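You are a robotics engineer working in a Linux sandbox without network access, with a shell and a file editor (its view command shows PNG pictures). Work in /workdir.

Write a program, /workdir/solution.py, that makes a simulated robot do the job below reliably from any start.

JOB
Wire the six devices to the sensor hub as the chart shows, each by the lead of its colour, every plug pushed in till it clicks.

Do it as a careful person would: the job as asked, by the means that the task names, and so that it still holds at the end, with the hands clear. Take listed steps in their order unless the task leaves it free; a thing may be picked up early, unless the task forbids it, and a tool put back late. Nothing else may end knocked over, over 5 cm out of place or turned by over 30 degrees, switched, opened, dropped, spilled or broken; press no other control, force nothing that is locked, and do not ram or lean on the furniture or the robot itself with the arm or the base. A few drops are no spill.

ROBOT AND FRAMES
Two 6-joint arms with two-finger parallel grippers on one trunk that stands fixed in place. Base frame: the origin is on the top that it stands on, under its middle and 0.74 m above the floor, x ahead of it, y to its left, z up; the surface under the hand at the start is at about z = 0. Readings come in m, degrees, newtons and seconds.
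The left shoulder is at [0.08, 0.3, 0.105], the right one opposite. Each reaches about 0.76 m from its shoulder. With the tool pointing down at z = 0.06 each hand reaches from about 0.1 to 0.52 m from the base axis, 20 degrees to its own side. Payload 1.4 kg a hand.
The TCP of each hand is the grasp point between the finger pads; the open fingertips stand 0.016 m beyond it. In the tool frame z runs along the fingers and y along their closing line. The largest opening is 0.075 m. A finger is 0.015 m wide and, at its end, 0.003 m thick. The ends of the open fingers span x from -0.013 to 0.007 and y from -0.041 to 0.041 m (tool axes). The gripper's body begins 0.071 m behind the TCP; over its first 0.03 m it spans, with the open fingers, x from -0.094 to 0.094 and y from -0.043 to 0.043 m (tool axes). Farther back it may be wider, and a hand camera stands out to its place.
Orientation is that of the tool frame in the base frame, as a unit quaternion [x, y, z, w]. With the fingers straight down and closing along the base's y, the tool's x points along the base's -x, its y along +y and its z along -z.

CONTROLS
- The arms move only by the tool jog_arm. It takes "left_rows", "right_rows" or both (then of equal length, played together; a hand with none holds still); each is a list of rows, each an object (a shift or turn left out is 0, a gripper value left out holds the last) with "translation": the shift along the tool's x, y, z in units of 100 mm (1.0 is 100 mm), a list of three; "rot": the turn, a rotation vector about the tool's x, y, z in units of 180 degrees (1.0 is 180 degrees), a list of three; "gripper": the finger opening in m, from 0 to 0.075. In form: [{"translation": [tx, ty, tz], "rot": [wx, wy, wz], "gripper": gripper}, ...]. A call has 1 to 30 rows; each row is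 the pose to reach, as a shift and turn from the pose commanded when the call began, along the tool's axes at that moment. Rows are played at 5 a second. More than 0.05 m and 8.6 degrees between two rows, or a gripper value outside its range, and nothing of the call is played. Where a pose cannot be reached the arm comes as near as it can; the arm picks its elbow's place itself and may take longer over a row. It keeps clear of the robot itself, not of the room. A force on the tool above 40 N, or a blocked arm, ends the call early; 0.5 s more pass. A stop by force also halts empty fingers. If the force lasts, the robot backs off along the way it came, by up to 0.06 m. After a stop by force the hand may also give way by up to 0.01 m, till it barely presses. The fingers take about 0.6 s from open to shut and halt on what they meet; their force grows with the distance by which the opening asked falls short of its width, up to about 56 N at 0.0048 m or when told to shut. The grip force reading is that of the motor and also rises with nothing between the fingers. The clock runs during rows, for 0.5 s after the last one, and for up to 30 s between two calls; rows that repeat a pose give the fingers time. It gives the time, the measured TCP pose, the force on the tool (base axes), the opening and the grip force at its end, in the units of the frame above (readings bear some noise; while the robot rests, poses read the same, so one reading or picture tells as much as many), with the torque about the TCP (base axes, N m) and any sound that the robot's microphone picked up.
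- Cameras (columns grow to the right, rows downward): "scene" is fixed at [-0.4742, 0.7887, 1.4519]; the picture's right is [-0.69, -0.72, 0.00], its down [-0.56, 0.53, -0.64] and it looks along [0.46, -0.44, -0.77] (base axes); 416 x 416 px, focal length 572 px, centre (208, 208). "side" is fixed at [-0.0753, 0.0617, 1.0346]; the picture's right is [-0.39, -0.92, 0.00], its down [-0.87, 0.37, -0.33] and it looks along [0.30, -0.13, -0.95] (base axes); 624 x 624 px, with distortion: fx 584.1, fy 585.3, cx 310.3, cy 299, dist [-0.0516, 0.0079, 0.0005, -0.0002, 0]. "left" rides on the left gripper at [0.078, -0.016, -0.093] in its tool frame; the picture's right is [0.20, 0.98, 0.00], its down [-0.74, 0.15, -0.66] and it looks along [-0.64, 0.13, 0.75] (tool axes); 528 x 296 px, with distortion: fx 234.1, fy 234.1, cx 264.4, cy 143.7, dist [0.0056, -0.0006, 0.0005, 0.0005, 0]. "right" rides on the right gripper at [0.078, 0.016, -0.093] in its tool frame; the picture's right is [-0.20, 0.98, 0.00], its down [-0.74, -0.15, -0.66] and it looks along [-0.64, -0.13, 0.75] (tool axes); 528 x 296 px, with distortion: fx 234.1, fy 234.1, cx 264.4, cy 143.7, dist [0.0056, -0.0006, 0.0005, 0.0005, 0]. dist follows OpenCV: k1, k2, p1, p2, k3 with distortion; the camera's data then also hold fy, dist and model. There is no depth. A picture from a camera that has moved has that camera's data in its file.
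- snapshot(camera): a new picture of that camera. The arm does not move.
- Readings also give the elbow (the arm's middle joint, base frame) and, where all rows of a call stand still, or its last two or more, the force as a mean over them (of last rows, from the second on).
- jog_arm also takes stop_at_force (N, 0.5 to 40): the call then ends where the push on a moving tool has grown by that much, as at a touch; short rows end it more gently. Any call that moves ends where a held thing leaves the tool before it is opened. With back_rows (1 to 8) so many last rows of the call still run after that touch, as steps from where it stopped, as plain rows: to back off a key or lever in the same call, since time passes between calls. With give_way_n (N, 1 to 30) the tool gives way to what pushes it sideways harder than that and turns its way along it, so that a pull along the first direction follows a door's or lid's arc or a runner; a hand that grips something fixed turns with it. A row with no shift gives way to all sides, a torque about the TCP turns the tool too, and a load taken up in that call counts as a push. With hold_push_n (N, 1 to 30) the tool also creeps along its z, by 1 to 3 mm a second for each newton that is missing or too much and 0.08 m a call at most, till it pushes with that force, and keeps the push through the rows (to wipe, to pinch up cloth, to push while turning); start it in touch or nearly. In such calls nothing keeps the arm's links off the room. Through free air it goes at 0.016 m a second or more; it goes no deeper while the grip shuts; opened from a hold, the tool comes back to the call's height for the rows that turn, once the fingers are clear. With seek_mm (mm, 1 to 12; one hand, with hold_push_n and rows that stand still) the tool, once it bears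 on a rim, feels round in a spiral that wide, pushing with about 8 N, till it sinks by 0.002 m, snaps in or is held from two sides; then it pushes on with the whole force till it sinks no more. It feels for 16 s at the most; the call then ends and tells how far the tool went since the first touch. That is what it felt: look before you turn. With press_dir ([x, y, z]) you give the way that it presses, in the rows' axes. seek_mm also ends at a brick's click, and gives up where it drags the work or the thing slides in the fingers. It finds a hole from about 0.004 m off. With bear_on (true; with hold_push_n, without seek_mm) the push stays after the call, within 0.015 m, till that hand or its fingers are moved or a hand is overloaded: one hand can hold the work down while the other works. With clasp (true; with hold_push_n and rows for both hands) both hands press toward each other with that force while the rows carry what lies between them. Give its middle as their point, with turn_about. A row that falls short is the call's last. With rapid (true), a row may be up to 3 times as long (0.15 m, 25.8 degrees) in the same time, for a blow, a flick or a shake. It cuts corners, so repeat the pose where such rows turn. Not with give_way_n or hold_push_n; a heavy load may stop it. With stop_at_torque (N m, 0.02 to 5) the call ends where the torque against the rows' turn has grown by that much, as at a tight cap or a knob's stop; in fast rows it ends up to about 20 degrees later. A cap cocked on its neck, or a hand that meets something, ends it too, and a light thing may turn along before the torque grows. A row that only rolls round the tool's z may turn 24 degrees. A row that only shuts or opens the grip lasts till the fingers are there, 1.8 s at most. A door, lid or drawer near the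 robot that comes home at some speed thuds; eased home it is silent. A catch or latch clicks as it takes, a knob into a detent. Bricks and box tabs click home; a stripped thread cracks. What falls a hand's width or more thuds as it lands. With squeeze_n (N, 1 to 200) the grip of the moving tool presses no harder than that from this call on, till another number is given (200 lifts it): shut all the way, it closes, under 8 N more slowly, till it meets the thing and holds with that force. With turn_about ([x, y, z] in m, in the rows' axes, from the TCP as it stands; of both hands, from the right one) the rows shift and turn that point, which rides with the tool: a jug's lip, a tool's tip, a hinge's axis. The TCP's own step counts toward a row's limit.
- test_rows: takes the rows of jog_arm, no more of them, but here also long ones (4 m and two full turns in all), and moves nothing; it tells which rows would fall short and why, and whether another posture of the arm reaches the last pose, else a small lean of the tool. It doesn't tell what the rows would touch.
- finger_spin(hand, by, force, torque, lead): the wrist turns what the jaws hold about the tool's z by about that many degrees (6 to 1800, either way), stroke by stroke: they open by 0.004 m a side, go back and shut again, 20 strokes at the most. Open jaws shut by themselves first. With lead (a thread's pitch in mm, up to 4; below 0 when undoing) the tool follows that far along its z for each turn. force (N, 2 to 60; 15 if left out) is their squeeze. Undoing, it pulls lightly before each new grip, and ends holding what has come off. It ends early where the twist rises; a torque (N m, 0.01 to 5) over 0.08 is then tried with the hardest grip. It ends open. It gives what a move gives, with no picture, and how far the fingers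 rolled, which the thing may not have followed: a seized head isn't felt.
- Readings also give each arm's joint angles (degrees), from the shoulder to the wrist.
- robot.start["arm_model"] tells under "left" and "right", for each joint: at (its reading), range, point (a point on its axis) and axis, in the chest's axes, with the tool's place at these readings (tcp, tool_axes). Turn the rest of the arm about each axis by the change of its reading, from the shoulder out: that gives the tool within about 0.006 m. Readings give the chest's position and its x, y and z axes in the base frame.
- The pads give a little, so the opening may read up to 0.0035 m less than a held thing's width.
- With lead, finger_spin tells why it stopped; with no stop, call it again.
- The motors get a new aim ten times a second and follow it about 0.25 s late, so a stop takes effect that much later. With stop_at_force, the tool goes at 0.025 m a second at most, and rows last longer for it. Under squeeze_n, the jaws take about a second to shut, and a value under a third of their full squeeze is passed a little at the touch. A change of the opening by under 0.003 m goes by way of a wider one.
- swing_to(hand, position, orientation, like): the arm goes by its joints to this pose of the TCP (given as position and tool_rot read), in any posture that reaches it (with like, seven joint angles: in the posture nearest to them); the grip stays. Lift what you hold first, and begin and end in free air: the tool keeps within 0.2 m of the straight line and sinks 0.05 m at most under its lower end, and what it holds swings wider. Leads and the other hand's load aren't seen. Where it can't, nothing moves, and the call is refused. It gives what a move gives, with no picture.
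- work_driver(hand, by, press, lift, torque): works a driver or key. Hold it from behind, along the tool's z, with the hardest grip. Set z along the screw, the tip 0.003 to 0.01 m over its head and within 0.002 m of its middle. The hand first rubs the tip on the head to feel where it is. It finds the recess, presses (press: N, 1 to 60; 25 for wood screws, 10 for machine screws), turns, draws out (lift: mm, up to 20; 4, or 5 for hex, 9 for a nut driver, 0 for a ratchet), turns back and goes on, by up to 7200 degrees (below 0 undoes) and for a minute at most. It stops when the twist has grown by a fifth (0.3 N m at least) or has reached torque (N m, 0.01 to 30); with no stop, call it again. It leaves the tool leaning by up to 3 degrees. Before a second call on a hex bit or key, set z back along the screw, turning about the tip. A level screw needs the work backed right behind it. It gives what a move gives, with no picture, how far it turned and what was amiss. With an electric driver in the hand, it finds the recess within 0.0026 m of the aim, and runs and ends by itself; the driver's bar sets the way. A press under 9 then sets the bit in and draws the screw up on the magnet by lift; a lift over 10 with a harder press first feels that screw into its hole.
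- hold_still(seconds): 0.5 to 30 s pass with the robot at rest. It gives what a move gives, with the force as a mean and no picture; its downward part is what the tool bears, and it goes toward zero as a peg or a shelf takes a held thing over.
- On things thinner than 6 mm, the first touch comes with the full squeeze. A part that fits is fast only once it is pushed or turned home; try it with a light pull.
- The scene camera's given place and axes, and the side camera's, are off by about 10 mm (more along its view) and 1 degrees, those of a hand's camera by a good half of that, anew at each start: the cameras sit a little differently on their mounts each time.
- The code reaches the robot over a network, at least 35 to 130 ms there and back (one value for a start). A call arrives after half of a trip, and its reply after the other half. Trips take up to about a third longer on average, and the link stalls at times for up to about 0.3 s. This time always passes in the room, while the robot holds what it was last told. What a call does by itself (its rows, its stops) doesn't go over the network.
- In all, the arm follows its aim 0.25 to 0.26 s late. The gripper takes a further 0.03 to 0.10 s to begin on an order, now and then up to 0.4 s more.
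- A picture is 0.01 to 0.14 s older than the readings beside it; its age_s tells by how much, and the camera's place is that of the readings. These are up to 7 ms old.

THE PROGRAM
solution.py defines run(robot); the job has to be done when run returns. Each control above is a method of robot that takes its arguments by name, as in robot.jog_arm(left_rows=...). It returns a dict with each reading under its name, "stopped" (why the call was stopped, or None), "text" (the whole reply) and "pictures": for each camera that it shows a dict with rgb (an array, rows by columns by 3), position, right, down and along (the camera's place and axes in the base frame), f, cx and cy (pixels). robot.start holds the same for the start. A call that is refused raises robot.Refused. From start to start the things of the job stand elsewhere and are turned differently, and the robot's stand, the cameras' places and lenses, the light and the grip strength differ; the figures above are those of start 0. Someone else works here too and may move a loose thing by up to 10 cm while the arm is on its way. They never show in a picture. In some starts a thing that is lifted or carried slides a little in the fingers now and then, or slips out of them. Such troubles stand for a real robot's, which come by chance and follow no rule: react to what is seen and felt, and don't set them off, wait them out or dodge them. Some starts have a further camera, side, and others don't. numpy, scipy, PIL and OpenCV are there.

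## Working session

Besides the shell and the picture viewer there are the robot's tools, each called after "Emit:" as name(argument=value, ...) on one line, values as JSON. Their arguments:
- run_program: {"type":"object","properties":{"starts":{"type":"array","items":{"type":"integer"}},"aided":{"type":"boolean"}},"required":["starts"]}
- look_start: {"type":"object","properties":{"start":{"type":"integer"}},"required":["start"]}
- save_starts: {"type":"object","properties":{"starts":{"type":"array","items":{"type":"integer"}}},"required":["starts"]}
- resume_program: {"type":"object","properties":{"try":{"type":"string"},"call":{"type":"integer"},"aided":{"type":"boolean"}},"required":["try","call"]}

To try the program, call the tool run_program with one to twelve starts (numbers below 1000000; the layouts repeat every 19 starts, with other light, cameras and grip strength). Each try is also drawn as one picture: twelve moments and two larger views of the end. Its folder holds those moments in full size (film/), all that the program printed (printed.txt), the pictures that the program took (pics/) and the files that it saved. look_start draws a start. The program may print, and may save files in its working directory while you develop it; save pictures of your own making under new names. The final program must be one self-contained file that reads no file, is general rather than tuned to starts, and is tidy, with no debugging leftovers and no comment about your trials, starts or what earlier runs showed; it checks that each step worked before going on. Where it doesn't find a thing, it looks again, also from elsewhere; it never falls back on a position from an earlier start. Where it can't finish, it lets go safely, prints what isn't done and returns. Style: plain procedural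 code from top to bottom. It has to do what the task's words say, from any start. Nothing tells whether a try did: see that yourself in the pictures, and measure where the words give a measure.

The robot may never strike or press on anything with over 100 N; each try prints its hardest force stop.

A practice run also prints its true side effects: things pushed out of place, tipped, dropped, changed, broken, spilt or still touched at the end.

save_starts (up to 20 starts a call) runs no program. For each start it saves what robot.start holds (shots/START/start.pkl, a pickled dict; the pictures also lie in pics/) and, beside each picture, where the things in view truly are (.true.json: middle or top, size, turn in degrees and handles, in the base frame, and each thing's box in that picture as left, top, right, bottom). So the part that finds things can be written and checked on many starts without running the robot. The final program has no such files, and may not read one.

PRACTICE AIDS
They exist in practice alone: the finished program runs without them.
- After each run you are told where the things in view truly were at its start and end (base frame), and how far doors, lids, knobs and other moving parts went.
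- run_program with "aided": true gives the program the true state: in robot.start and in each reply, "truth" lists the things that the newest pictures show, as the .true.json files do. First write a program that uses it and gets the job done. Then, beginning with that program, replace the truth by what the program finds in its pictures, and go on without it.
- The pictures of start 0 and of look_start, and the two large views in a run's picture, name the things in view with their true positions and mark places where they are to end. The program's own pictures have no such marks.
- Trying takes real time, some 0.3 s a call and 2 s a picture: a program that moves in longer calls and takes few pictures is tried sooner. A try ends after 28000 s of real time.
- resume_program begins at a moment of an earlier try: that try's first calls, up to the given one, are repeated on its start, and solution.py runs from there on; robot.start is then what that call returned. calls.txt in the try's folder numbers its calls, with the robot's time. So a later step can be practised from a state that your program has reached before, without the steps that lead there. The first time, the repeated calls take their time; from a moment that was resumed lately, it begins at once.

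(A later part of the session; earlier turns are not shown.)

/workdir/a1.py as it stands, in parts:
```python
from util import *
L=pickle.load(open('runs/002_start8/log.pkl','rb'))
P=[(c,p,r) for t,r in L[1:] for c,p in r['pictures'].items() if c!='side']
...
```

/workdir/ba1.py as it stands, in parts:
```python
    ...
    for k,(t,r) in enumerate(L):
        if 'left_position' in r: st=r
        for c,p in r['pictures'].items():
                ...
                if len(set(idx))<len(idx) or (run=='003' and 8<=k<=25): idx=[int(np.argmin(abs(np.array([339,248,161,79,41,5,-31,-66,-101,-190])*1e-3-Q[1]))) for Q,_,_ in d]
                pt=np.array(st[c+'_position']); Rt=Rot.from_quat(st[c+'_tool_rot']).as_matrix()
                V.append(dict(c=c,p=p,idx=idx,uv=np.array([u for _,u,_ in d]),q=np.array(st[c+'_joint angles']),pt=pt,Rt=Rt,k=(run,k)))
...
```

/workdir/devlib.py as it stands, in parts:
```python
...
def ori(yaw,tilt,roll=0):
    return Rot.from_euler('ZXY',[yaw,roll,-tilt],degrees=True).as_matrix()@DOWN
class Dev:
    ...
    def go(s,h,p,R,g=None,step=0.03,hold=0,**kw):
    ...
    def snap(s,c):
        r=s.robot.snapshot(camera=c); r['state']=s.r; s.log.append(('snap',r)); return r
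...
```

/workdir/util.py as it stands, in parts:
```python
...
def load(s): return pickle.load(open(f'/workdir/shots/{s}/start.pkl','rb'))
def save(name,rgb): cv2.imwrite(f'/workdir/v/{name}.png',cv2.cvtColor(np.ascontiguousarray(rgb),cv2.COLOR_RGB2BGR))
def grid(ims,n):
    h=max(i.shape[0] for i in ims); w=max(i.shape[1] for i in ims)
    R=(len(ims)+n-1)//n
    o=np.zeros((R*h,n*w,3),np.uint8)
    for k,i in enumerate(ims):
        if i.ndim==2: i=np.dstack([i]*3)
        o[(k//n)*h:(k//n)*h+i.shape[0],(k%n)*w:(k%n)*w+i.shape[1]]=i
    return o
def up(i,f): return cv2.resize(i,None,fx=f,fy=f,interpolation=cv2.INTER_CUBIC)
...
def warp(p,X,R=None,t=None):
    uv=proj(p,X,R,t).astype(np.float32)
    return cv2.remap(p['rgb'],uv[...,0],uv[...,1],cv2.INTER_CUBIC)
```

```bash
cd /workdir; head -78 runs/004_start8/printed.txt | grep -v '0.4329' | sed 's/gap.*//' | cut -c1-150; python3 -c "
from util import *
L=pickle.load(open('runs/004_start8/log.pkl','rb'))
P=[p['rgb'][::-1,::-1] for t,r in L[1:] for c,p in r['pictures'].items() if c!='side']
S=[p['rgb'] for t,r in L[1:] for c,p in r['pictures'].items() if c=='side']
save('z',grid([up(p[60:240,170:370],3.5) for p in P]+[up(S[0][230:410,60:260],3.5)],2))
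"
```

```text
1 l cmd [0.3527 0.3179 0.0519] err [0.  0.  0.1] [0. 0. 0.] F [0.1, 0.0, -2.0] 
2 l cmd [0.4  0.25 0.06] err [-3.9 -0.5 -2. ] [ 0.1  0.8 -2.4] F [-2.3, 0.5, -0.2] 
3 l cmd [0.4109 0.1585 0.0415] err [-4.2  1.2 -2. ] [ 0.3  0.6 -0.9] F [-2.9, 1.2, -0.4] 
      plug [0.411, 0.161, 0.029] in tool [ 2.6  1.  11.1] -1.0 89
5 l cmd [0.4309 0.1585 0.0415] err [-3.1  2.9 -0.8] [0.3 0.1 0.3] F [-3.8, 0.7, 0.2] 
      plug [0.432, 0.162, 0.031] in tool [ 2.4  0.3 10.3] 1.0 89
offset 0.008 0
      plug [0.434, 0.17, 0.029] in tool [ 2.1  0.2 11.1] 0.0 89
8 l cmd [0.4479 0.1665 0.0415] err [-7.2  2.7 -1.5] [0.5 0.8 0.3] F [-10.1, 2.0, 2.4] 
      plug [0.445, 0.17, 0.03] in tool [ 2.3  0.4 10.7] 0.0 89
offset 0.006 0
      plug [0.435, 0.169, 0.029] in tool [ 1.7  2.1 11.5] 0.0 89
11 l cmd [0.4479 0.1645 0.0415] err [-7.   1.9 -1.6] [0.5 1.  0. ] F [-8.4, 2.0, 0.9] 
      plug [0.445, 0.167, 0.03] in tool [ 2.4  0.3 10.5] 0.0 88
offset 0.004 0
      plug [0.434, 0.166, 0.028] in tool [ 2.6  1.4 12.2] -1.0 89
14 l cmd [0.4479 0.1625 0.0415] err [-6.7  1.1 -1.6] [ 0.3  1.  -0.2] F [-7.3, 2.5, 0.3] 
      plug [0.445, 0.164, 0.03] in tool [ 2.6  0.1 10.3] 0.0 88
offset 0.003 0
      plug [0.434, 0.165, 0.028] in tool [ 2.4  1.8 11.7] -1.0 89
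17 l cmd [0.4479 0.1615 0.0415] err [-6.6  1.9 -1.6] [ 0.3  1.  -0.1] F [-8.4, 1.9, 0.5] 
      plug [0.445, 0.163, 0.03] in tool [ 2.8 -0.7 10.2] 0.0 88
offset 0.002 0
      plug [0.435, 0.165, 0.029] in tool [ 1.6  2.1 11.3] -1.0 89
20 l cmd [0.4479 0.1605 0.0415] err [-6.6  1.9 -2.3] [ 0.3  1.  -0.2] F [-7.7, 1.3, 0.7] 
      plug [0.445, 0.162, 0.029] in tool [ 2.9 -0.7 10.4] 0.0 88
offset 0 0.008
      plug [0.437, 0.161, 0.036] in tool [ 2.   1.6 11.8] -1.0 89
23 l cmd [0.4479 0.1585 0.0495] err [-6.3  1.2 -2.3] [ 0.2  0.9 -0.3] F [-5.6, 0.6, -1.5] 
      plug [0.446, 0.16, 0.037] in tool [ 2.4  0.  10.9] 0.0 88
offset 0 0.005
      plug [0.435, 0.162, 0.035] in tool [ 2.1  1.8 11.2] -1.0 89
26 l cmd [0.4479 0.1585 0.0465] err [-6.1  1.2 -1.9] [ 0.2  0.9 -0.2] F [-6.7, 0.5, 0.1] 
      plug [0.446, 0.16, 0.034] in tool [ 2.8  0.  11.1] 0.0 88
offset 0 0.003
      plug [0.435, 0.162, 0.033] in tool [ 2.4  1.9 11.4] -1.0 89
29 l cmd [0.4479 0.1585 0.0445] err [-6.4  1.4 -2.1] [ 0.2  1.  -0.2] F [-6.8, 1.7, -0.2] 
      plug [0.445, 0.16, 0.032] in tool [ 3.2 -0.2 10.5] 0.0 88
offset -0.006 0
      plug [0.434, 0.156, 0.03] in tool [ 2.3  1.2 11.4] -1.0 89
32 l cmd [0.4479 0.1525 0.0415] err [-7.   2.4 -2. ] [0.5 1.  0. ] F [-7.7, 0.9, 1.0] 
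      plug [0.445, 0.155, 0.029] in tool [ 2.8 -0.3 10.9] 0.0 88
offset -0.004 0
      plug [0.434, 0.157, 0.028] in tool [ 2.6  1.6 11.6] -1.0 89
35 l cmd [0.4479 0.1545 0.0415] err [-6.6  2.1 -1.5] [ 0.3  1.  -0. ] F [-5.7, 1.1, 0.1] 
      plug [0.445, 0.157, 0.029] in tool [ 3.4  0.1 11.1] 0.0 88
offset -0.002 0
      plug [0.434, 0.158, 0.028] in tool [ 3.2  0.5 11.6] -1.0 89
38 l cmd [0.4479 0.1565 0.0415] err [-6.6  2.4 -1.9] [0.3 1.  0.1] F [-4.8, 1.6, -0.3] 
      plug [0.445, 0.159, 0.029] in tool [ 3.2 -0.2 10.8] 0.0 88
offset 0 -0.006
      plug [0.435, 0.16, 0.025] in tool [ 2.2 -0.2 10.9] -1.0 89
41 l cmd [0.4479 0.1585 0.0355] err [-8.6  2.4 -0.7] [0.7 1.2 0.1] F [-13.9, 1.7, 5.0] 
      plug [0.443, 0.161, 0.025] in tool [ 2.6 -0.3 10.1] 0.0 88
```

View /workdir/v/z.png

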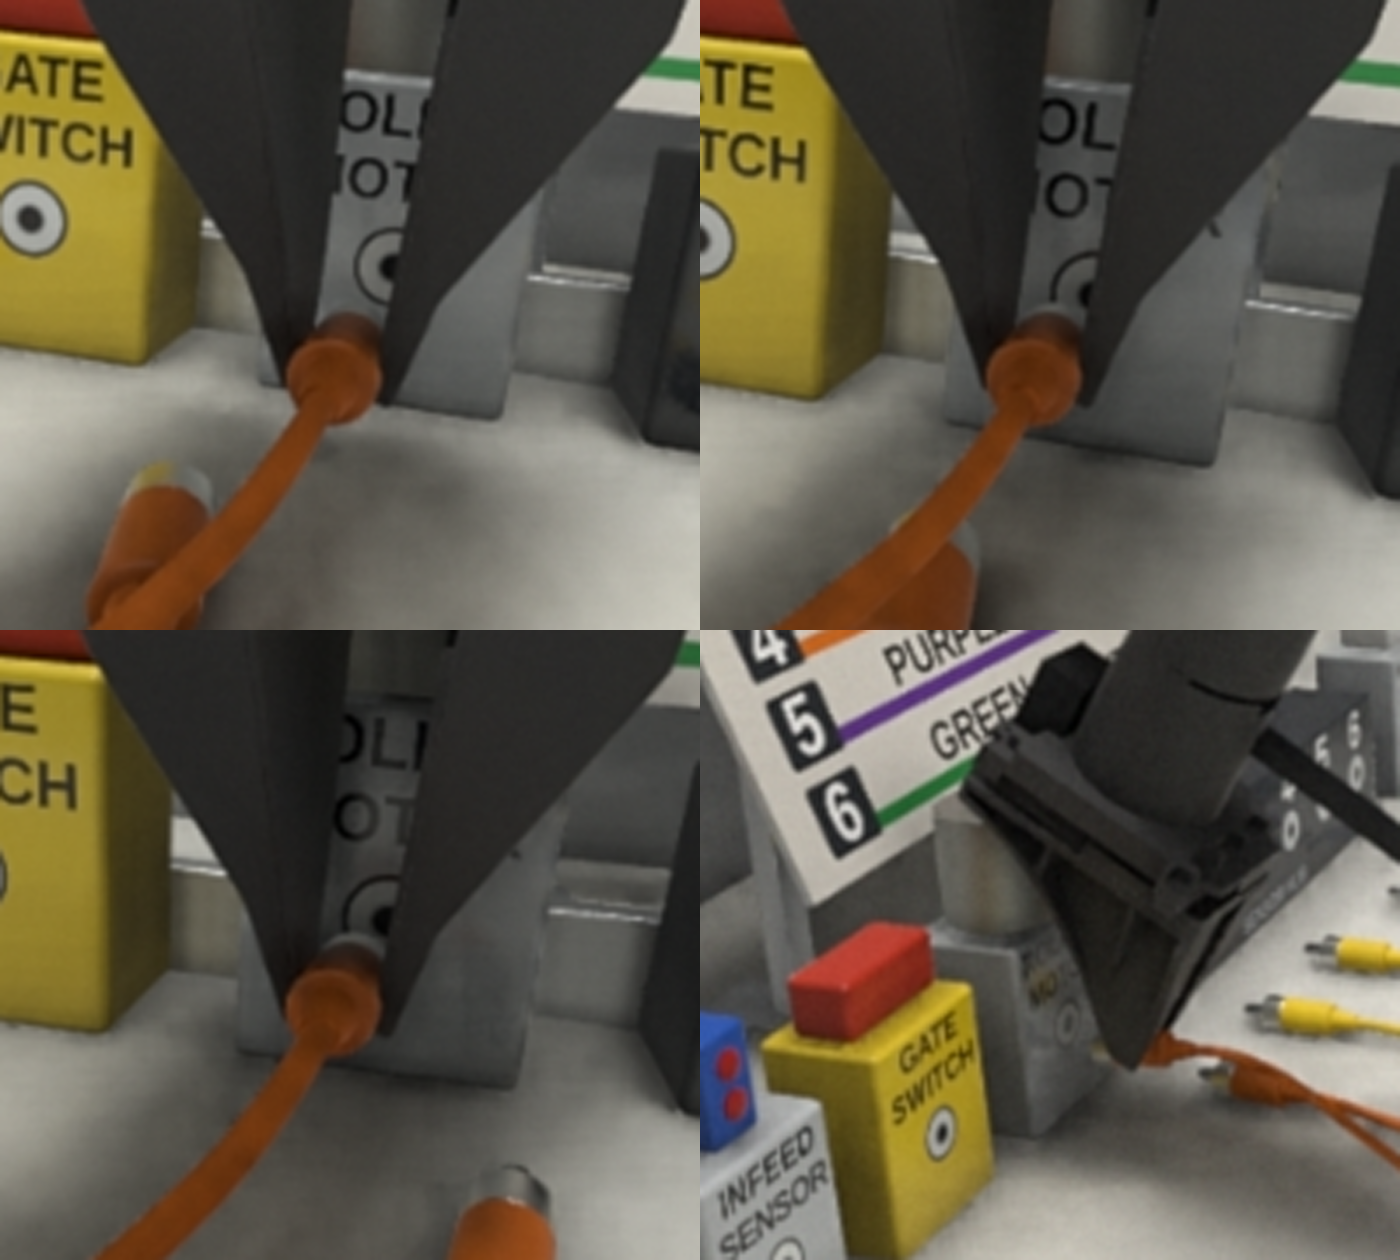

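```bash
cd /workdir; cat > a2.py <<'E'
from util import *
L=pickle.load(open('runs/003_start8/log.pkl','rb'))
def gridlines(a,x0,y0,sx,sy,step=0.01):
    a=a.copy()
    for k in range(-30,70):
        u=int((k*step-x0)/sx); v=int((k*step-y0)/sy); c=(255,0,0) if k%5==0 else (0,200,255)
        if 0<=u<a.shape[1]: a[::3,u]=c; cv2.putText(a,str(k),(u+2,12),0,0.4,(255,255,0))
        if 0<=v<a.shape[0]: a[v,::3]=c; cv2.putText(a,str(k),(2,v-2),0,0.4,(255,255,0))
    return a
ims=[]
for k,c,h,yy in ((4,'side','left',0.007),(46,'right','left',-0.007)):
    r=L[k][1]; st=r['state']; p=r['pictures'][c]
    pt=np.array(st[h+'_position']); Rt=Rot.from_quat(st[h+'_tool_rot']).as_matrix()
    x,z=np.meshgrid(np.arange(-0.12,0.05,0.00025),np.arange(-0.13,0.04,0.00025))
    a=warp(p,pt+np.stack([x,x*0+yy,z],-1)@Rt.T); a=(255*(a/255.)**0.6).astype(np.uint8)
    ims.append(gridlines(a,-0.12,-0.13,0.00025,0.00025))
p=L[4][1]['pictures']['side']
L2=pickle.load(open('runs/002_start8/log.pkl','rb')); p=L2[52][1]['pictures']['side']
for yy in (0.16,-0.385):
    x,z=np.meshgrid(np.arange(0.42,0.59,0.00025),np.arange(0.18,-0.01,-0.00025))
    if yy<0: p=L[4][1]['pictures']['side']
    ims.append(gridlines(warp(p,np.stack([x,x*0+yy,z],-1)),0.42,0.18,0.00025,-0.00025))
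save('z',grid(ims,2))
E
python3 a2.py
```

```text
(no output)
```

View /workdir/v/z.png

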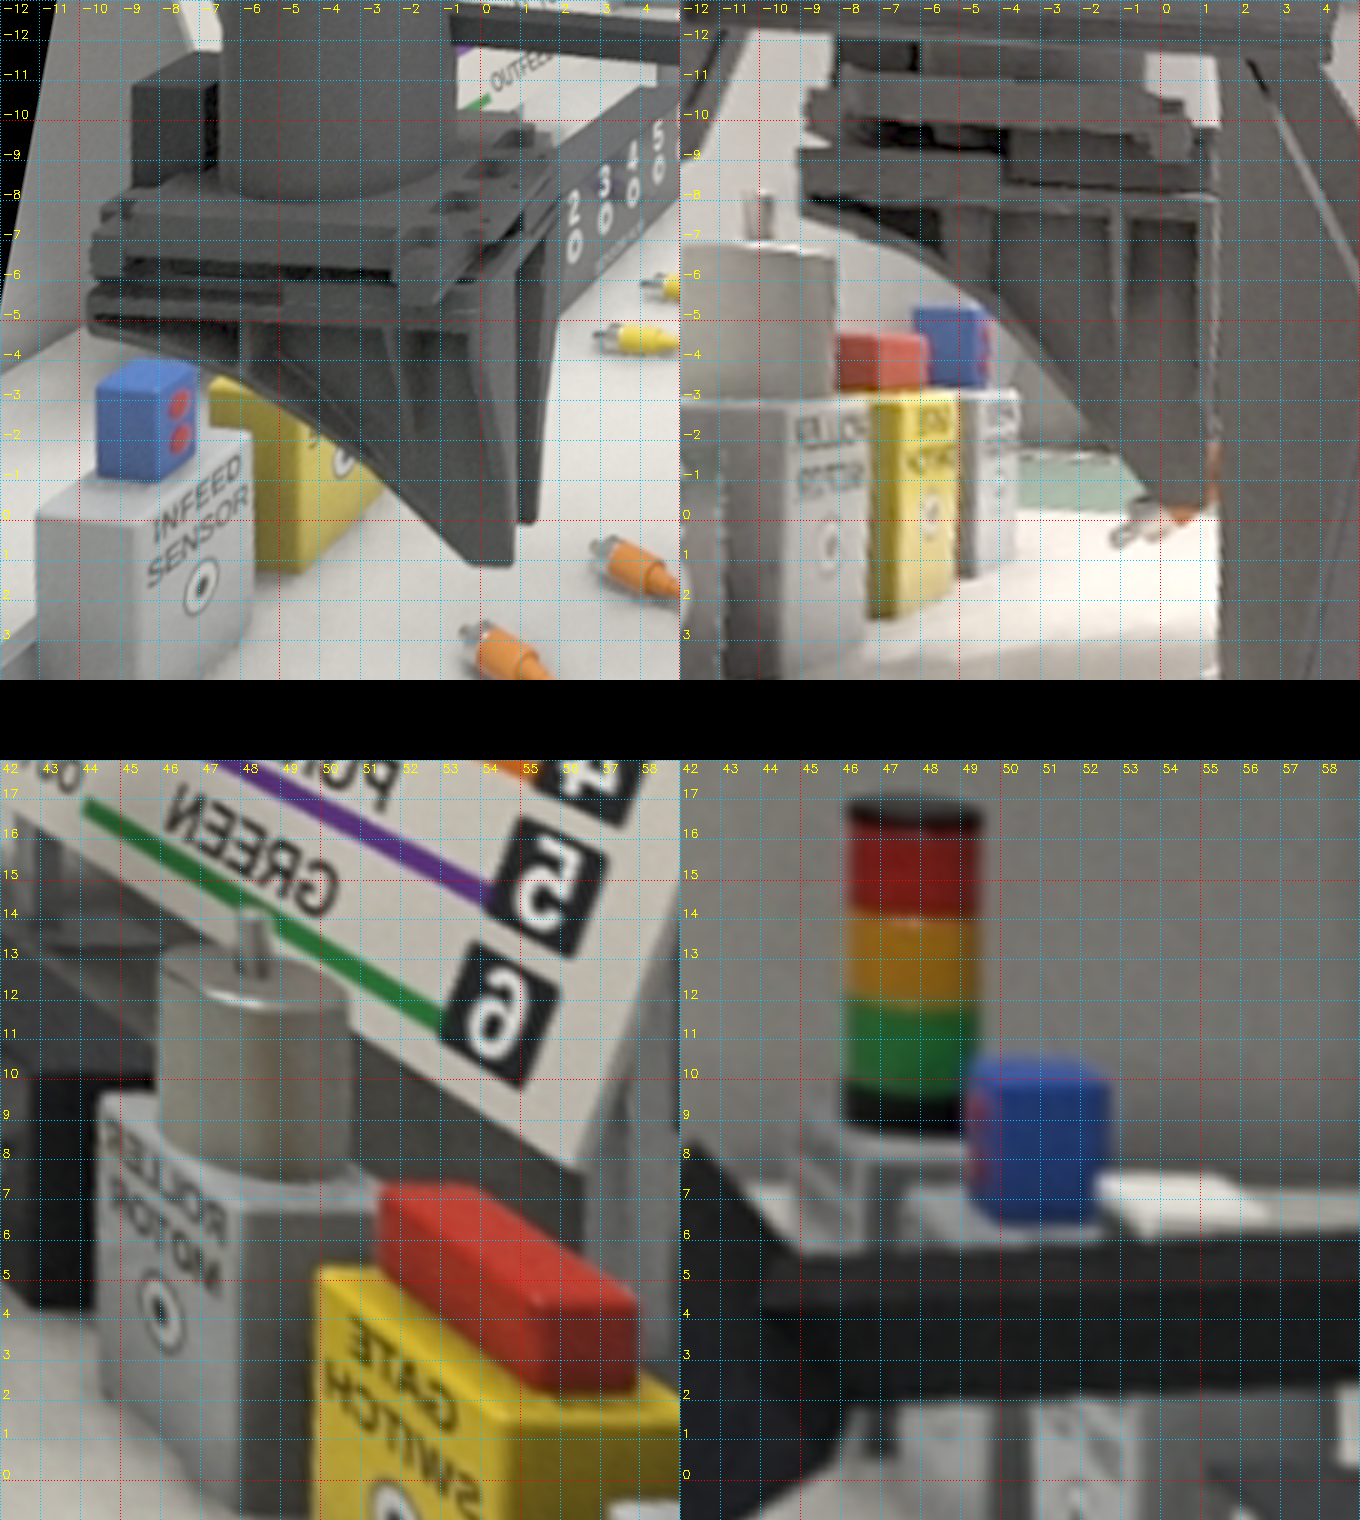

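```bash
cd /workdir; cat > a3.py <<'E'
from util import *
ims=[]
def view(p,c,yaw,name):
    d=np.array([np.cos(yaw),np.sin(yaw),0]); v=c-np.array(p['position']); v/=np.linalg.norm(v); n=np.cross(v,d); print(name,'angle',np.degrees(np.arccos(v@d)),np.linalg.norm(c-p['position'])); n/=np.linalg.norm(n)
    s,t=np.meshgrid(np.arange(-0.06,0.05,0.000125),np.arange(-0.025,0.025,0.000125))
    a=warp(p,c+s[...,None]*d+t[...,None]*n)
    for k in range(0,a.shape[1],40): a[:12,k]=(255,0,0)
    ims.append(a)
for s,c in ((3,'left'),(6,'left'),(5,'left'),(2,'right'),(16,'left'),(17,'left')):
    p=load(s)['pictures'][c]; T=[t for t in json.load(open(f'shots/{s}/pics/000_{c}.true.json'))['things'] if 'plug' in t['name'] and 'box' in t and t['box'][1]>5]
    for t in T[:1]+T[2:3]: view(p,np.array(t['centre']),np.radians(t['yaw']+90),(s,t['name']))
save('z',grid(ims[:8],2))
E
python3 a3.py
```

```text
(3, 'orange plug') angle 69.226263161837 0.22453770284742824
(6, 'grey plug') angle 96.14274029723433 0.232724128529897
(6, 'orange plug') angle 76.32972016845581 0.2629960455976477
(5, 'orange plug') angle 65.77978424925246 0.24316835731648967
(2, 'green plug') angle 71.54002354207579 0.23835112754086143
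(16, 'grey plug') angle 61.065533667380826 0.24726522197834452
(16, 'orange plug') angle 74.57719806144772 0.22974353092089447
(17, 'orange plug') angle 66.03617282874897 0.2527586595944835
```

View /workdir/v/z.png

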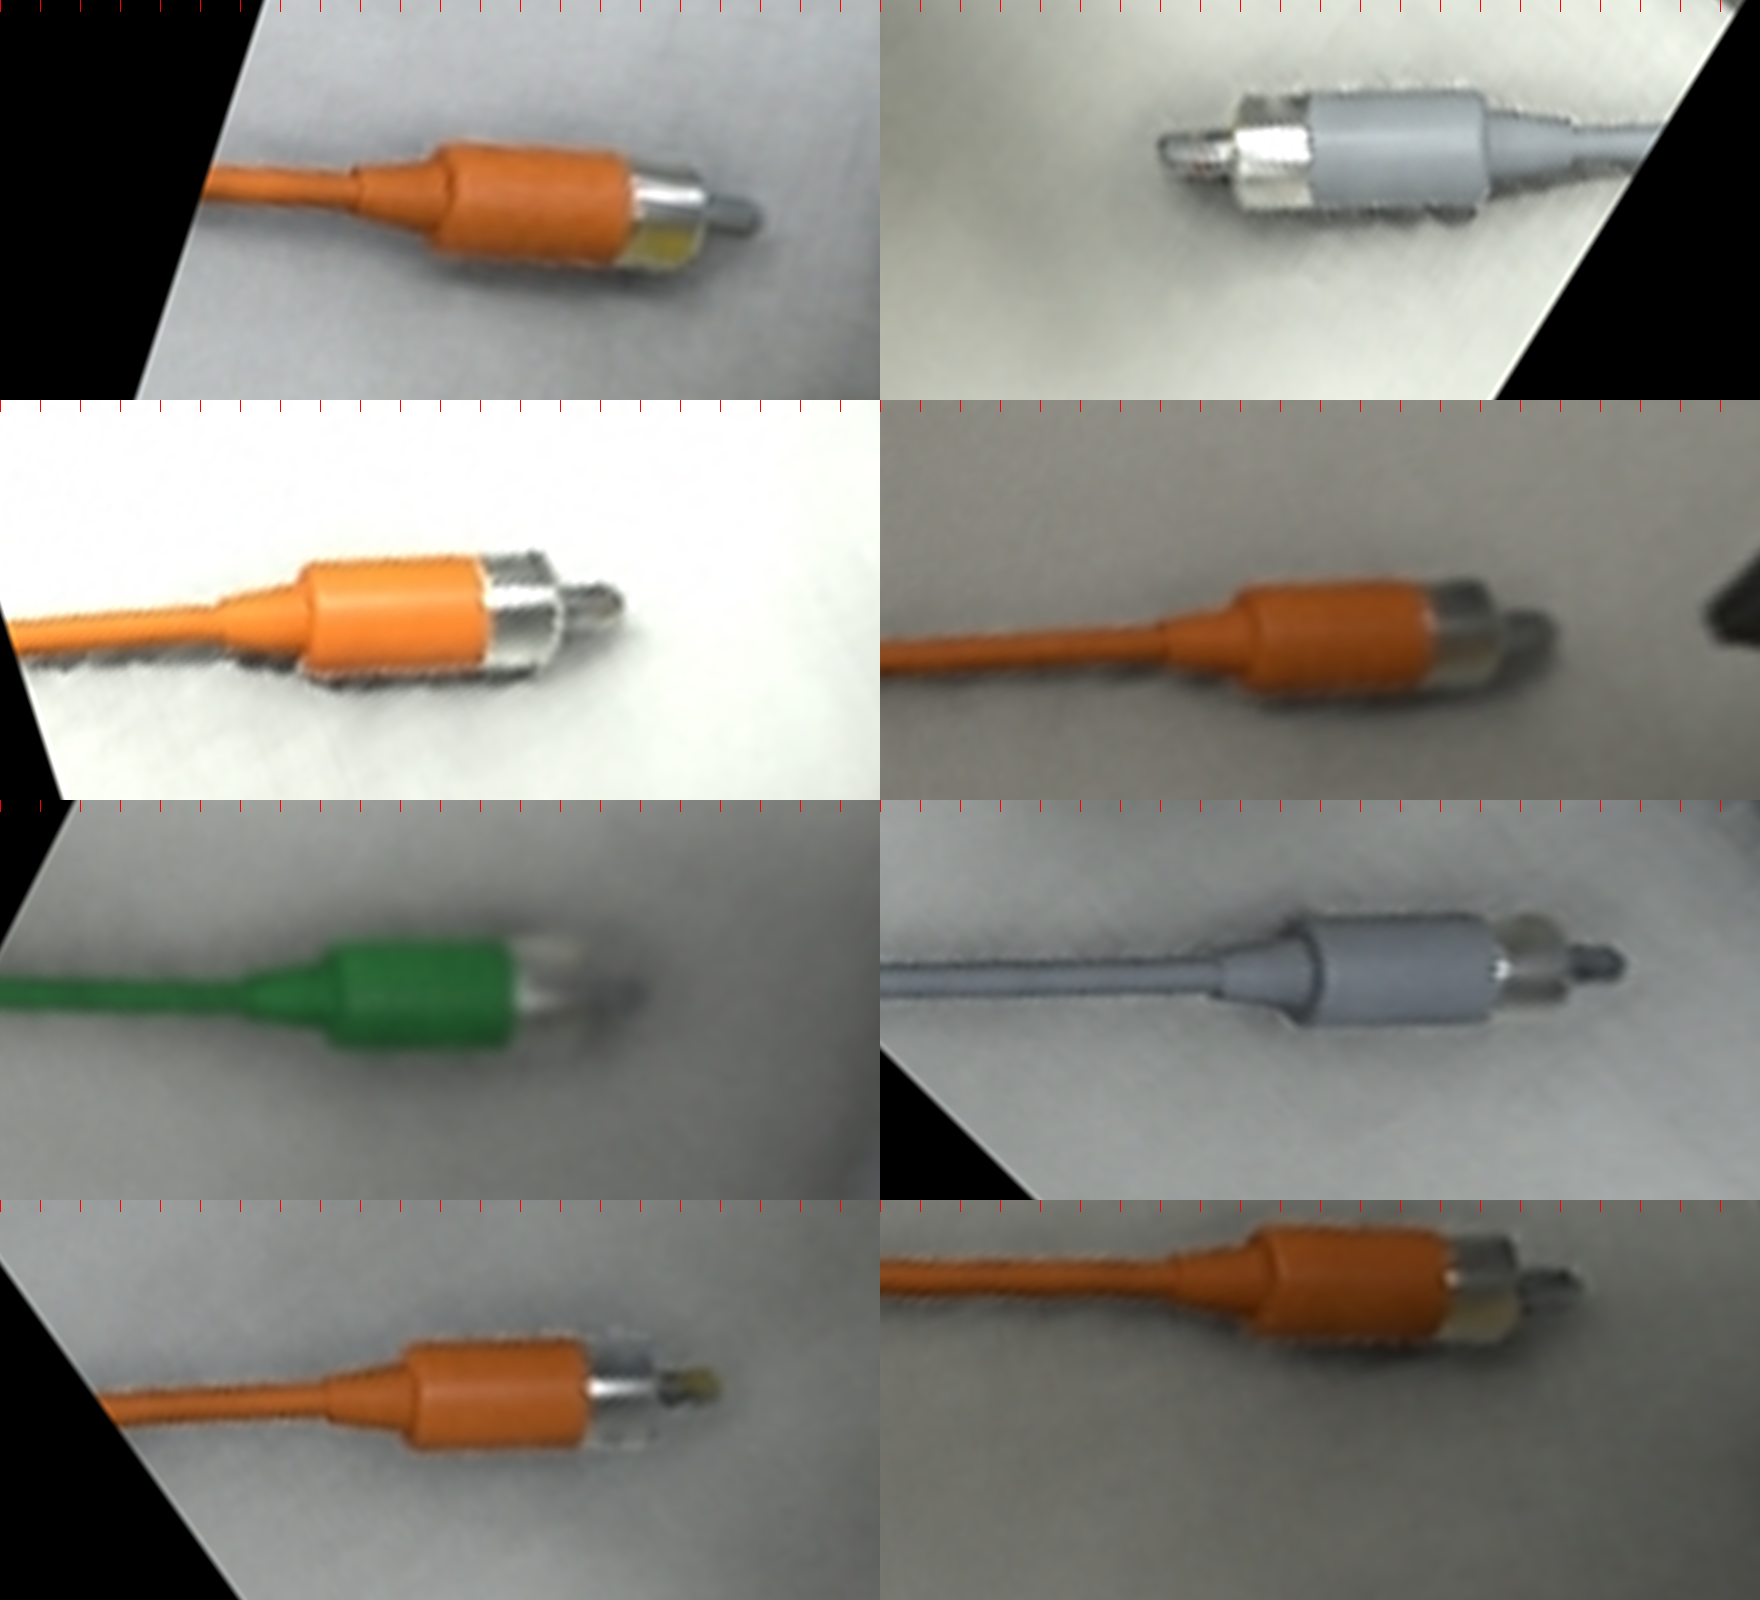

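```bash
cd /workdir
cat > a4.py <<'E'
from util import *
from scipy import ndimage as ndi
ims=[]
for s in (2,4,5,6,7,15,16,17):
    p=load(s)['pictures']['left']; a=p['rgb'][:150,40:440]
    g=cv2.GaussianBlur(a.astype(np.float32),(0,0),0.8)+8
    b=np.log(g[...,2]/(0.5*g[...,0]+0.5*g[...,1])); b=b-(cv2.medianBlur(np.clip(b*400+128,0,255).astype(np.uint8),61).astype(np.float32)-128)/400
    ims+= [a,np.clip(b*1000+80,0,255).astype(np.uint8)]
save('z',grid(ims,4))
E
python3 a4.py
```

```text
(no output)
```

View /workdir/v/z.png

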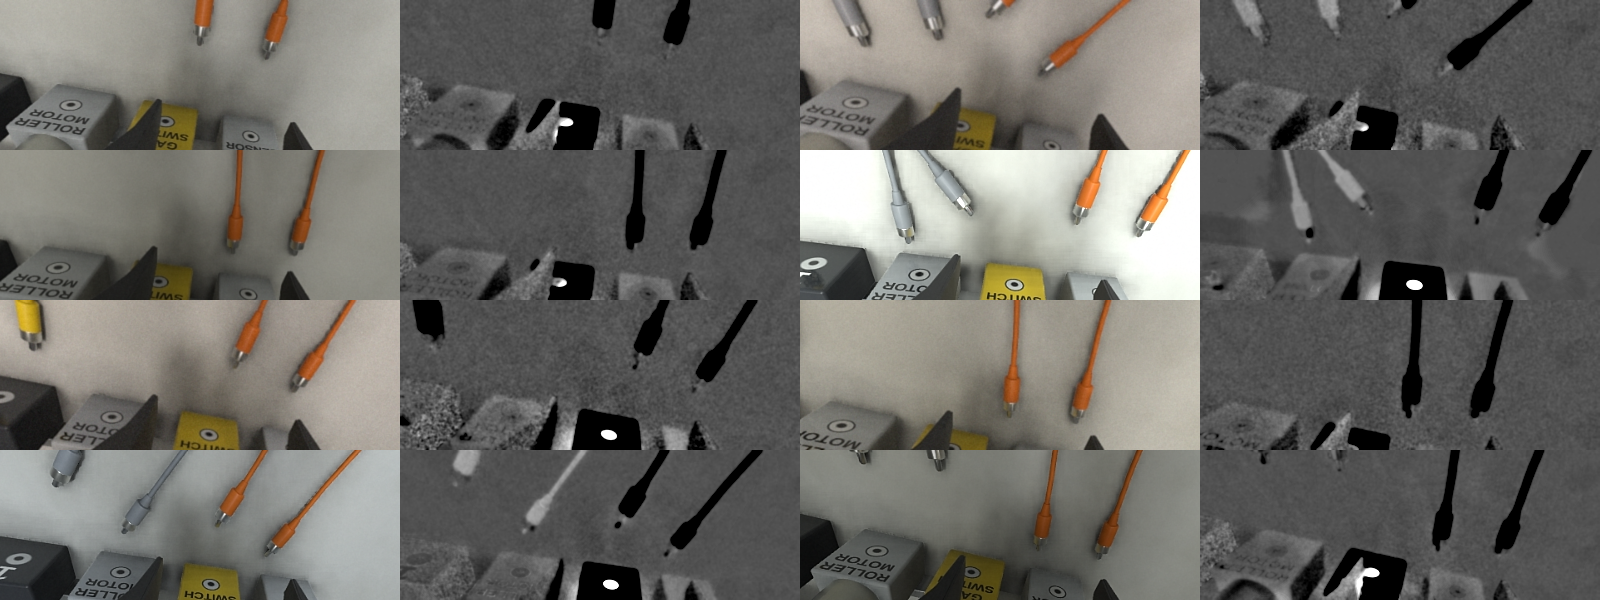

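```bash
cd /workdir; cat devlib.py > solution.py; cat >> solution.py <<'E'
def run(robot):
    D=Dev(robot)
    for h,s in(('left',1),('right',-1)):
        D.go(h,(0.30,s*0.30,0.15),ori(0,5))
    for h,s in(('left',1),('right',-1)):
        for g in (0.075,0.04,0.02,0.004):
            D.go(h,(0.30,s*0.30,0.15),ori(0,5),g=g,hold=4); D.snap(h)
        for x,y,z,yaw,tilt,roll in [(0.33,0.36,0.13,0,5,0),(0.33,0.20,0.13,0,5,0),(0.33,0.06,0.13,0,10,0),(0.30,0.05,0.07,0,25,0),(0.40,0.03,0.06,0,35,-20),(0.40,0.12,0.05,0,37,0),(0.40,0.22,0.05,0,37,0),(0.40,0.33,0.05,0,37,0),(0.40,0.25,0.05,0,37,-25),(0.33,0.33,0.06,-30,35,0),(0.33,0.18,0.06,30,35,0),(0.30,0.15,0.06,-30,30,0),(0.28,0.25,0.07,0,30,15),(0.30,0.32,0.14,0,5,0)]:
            D.go(h,(x,s*y,z),ori(s*yaw,tilt,s*roll),hold=4,step=0.04); D.snap(h)
    D.save()
E
```

```text
(no output)
```

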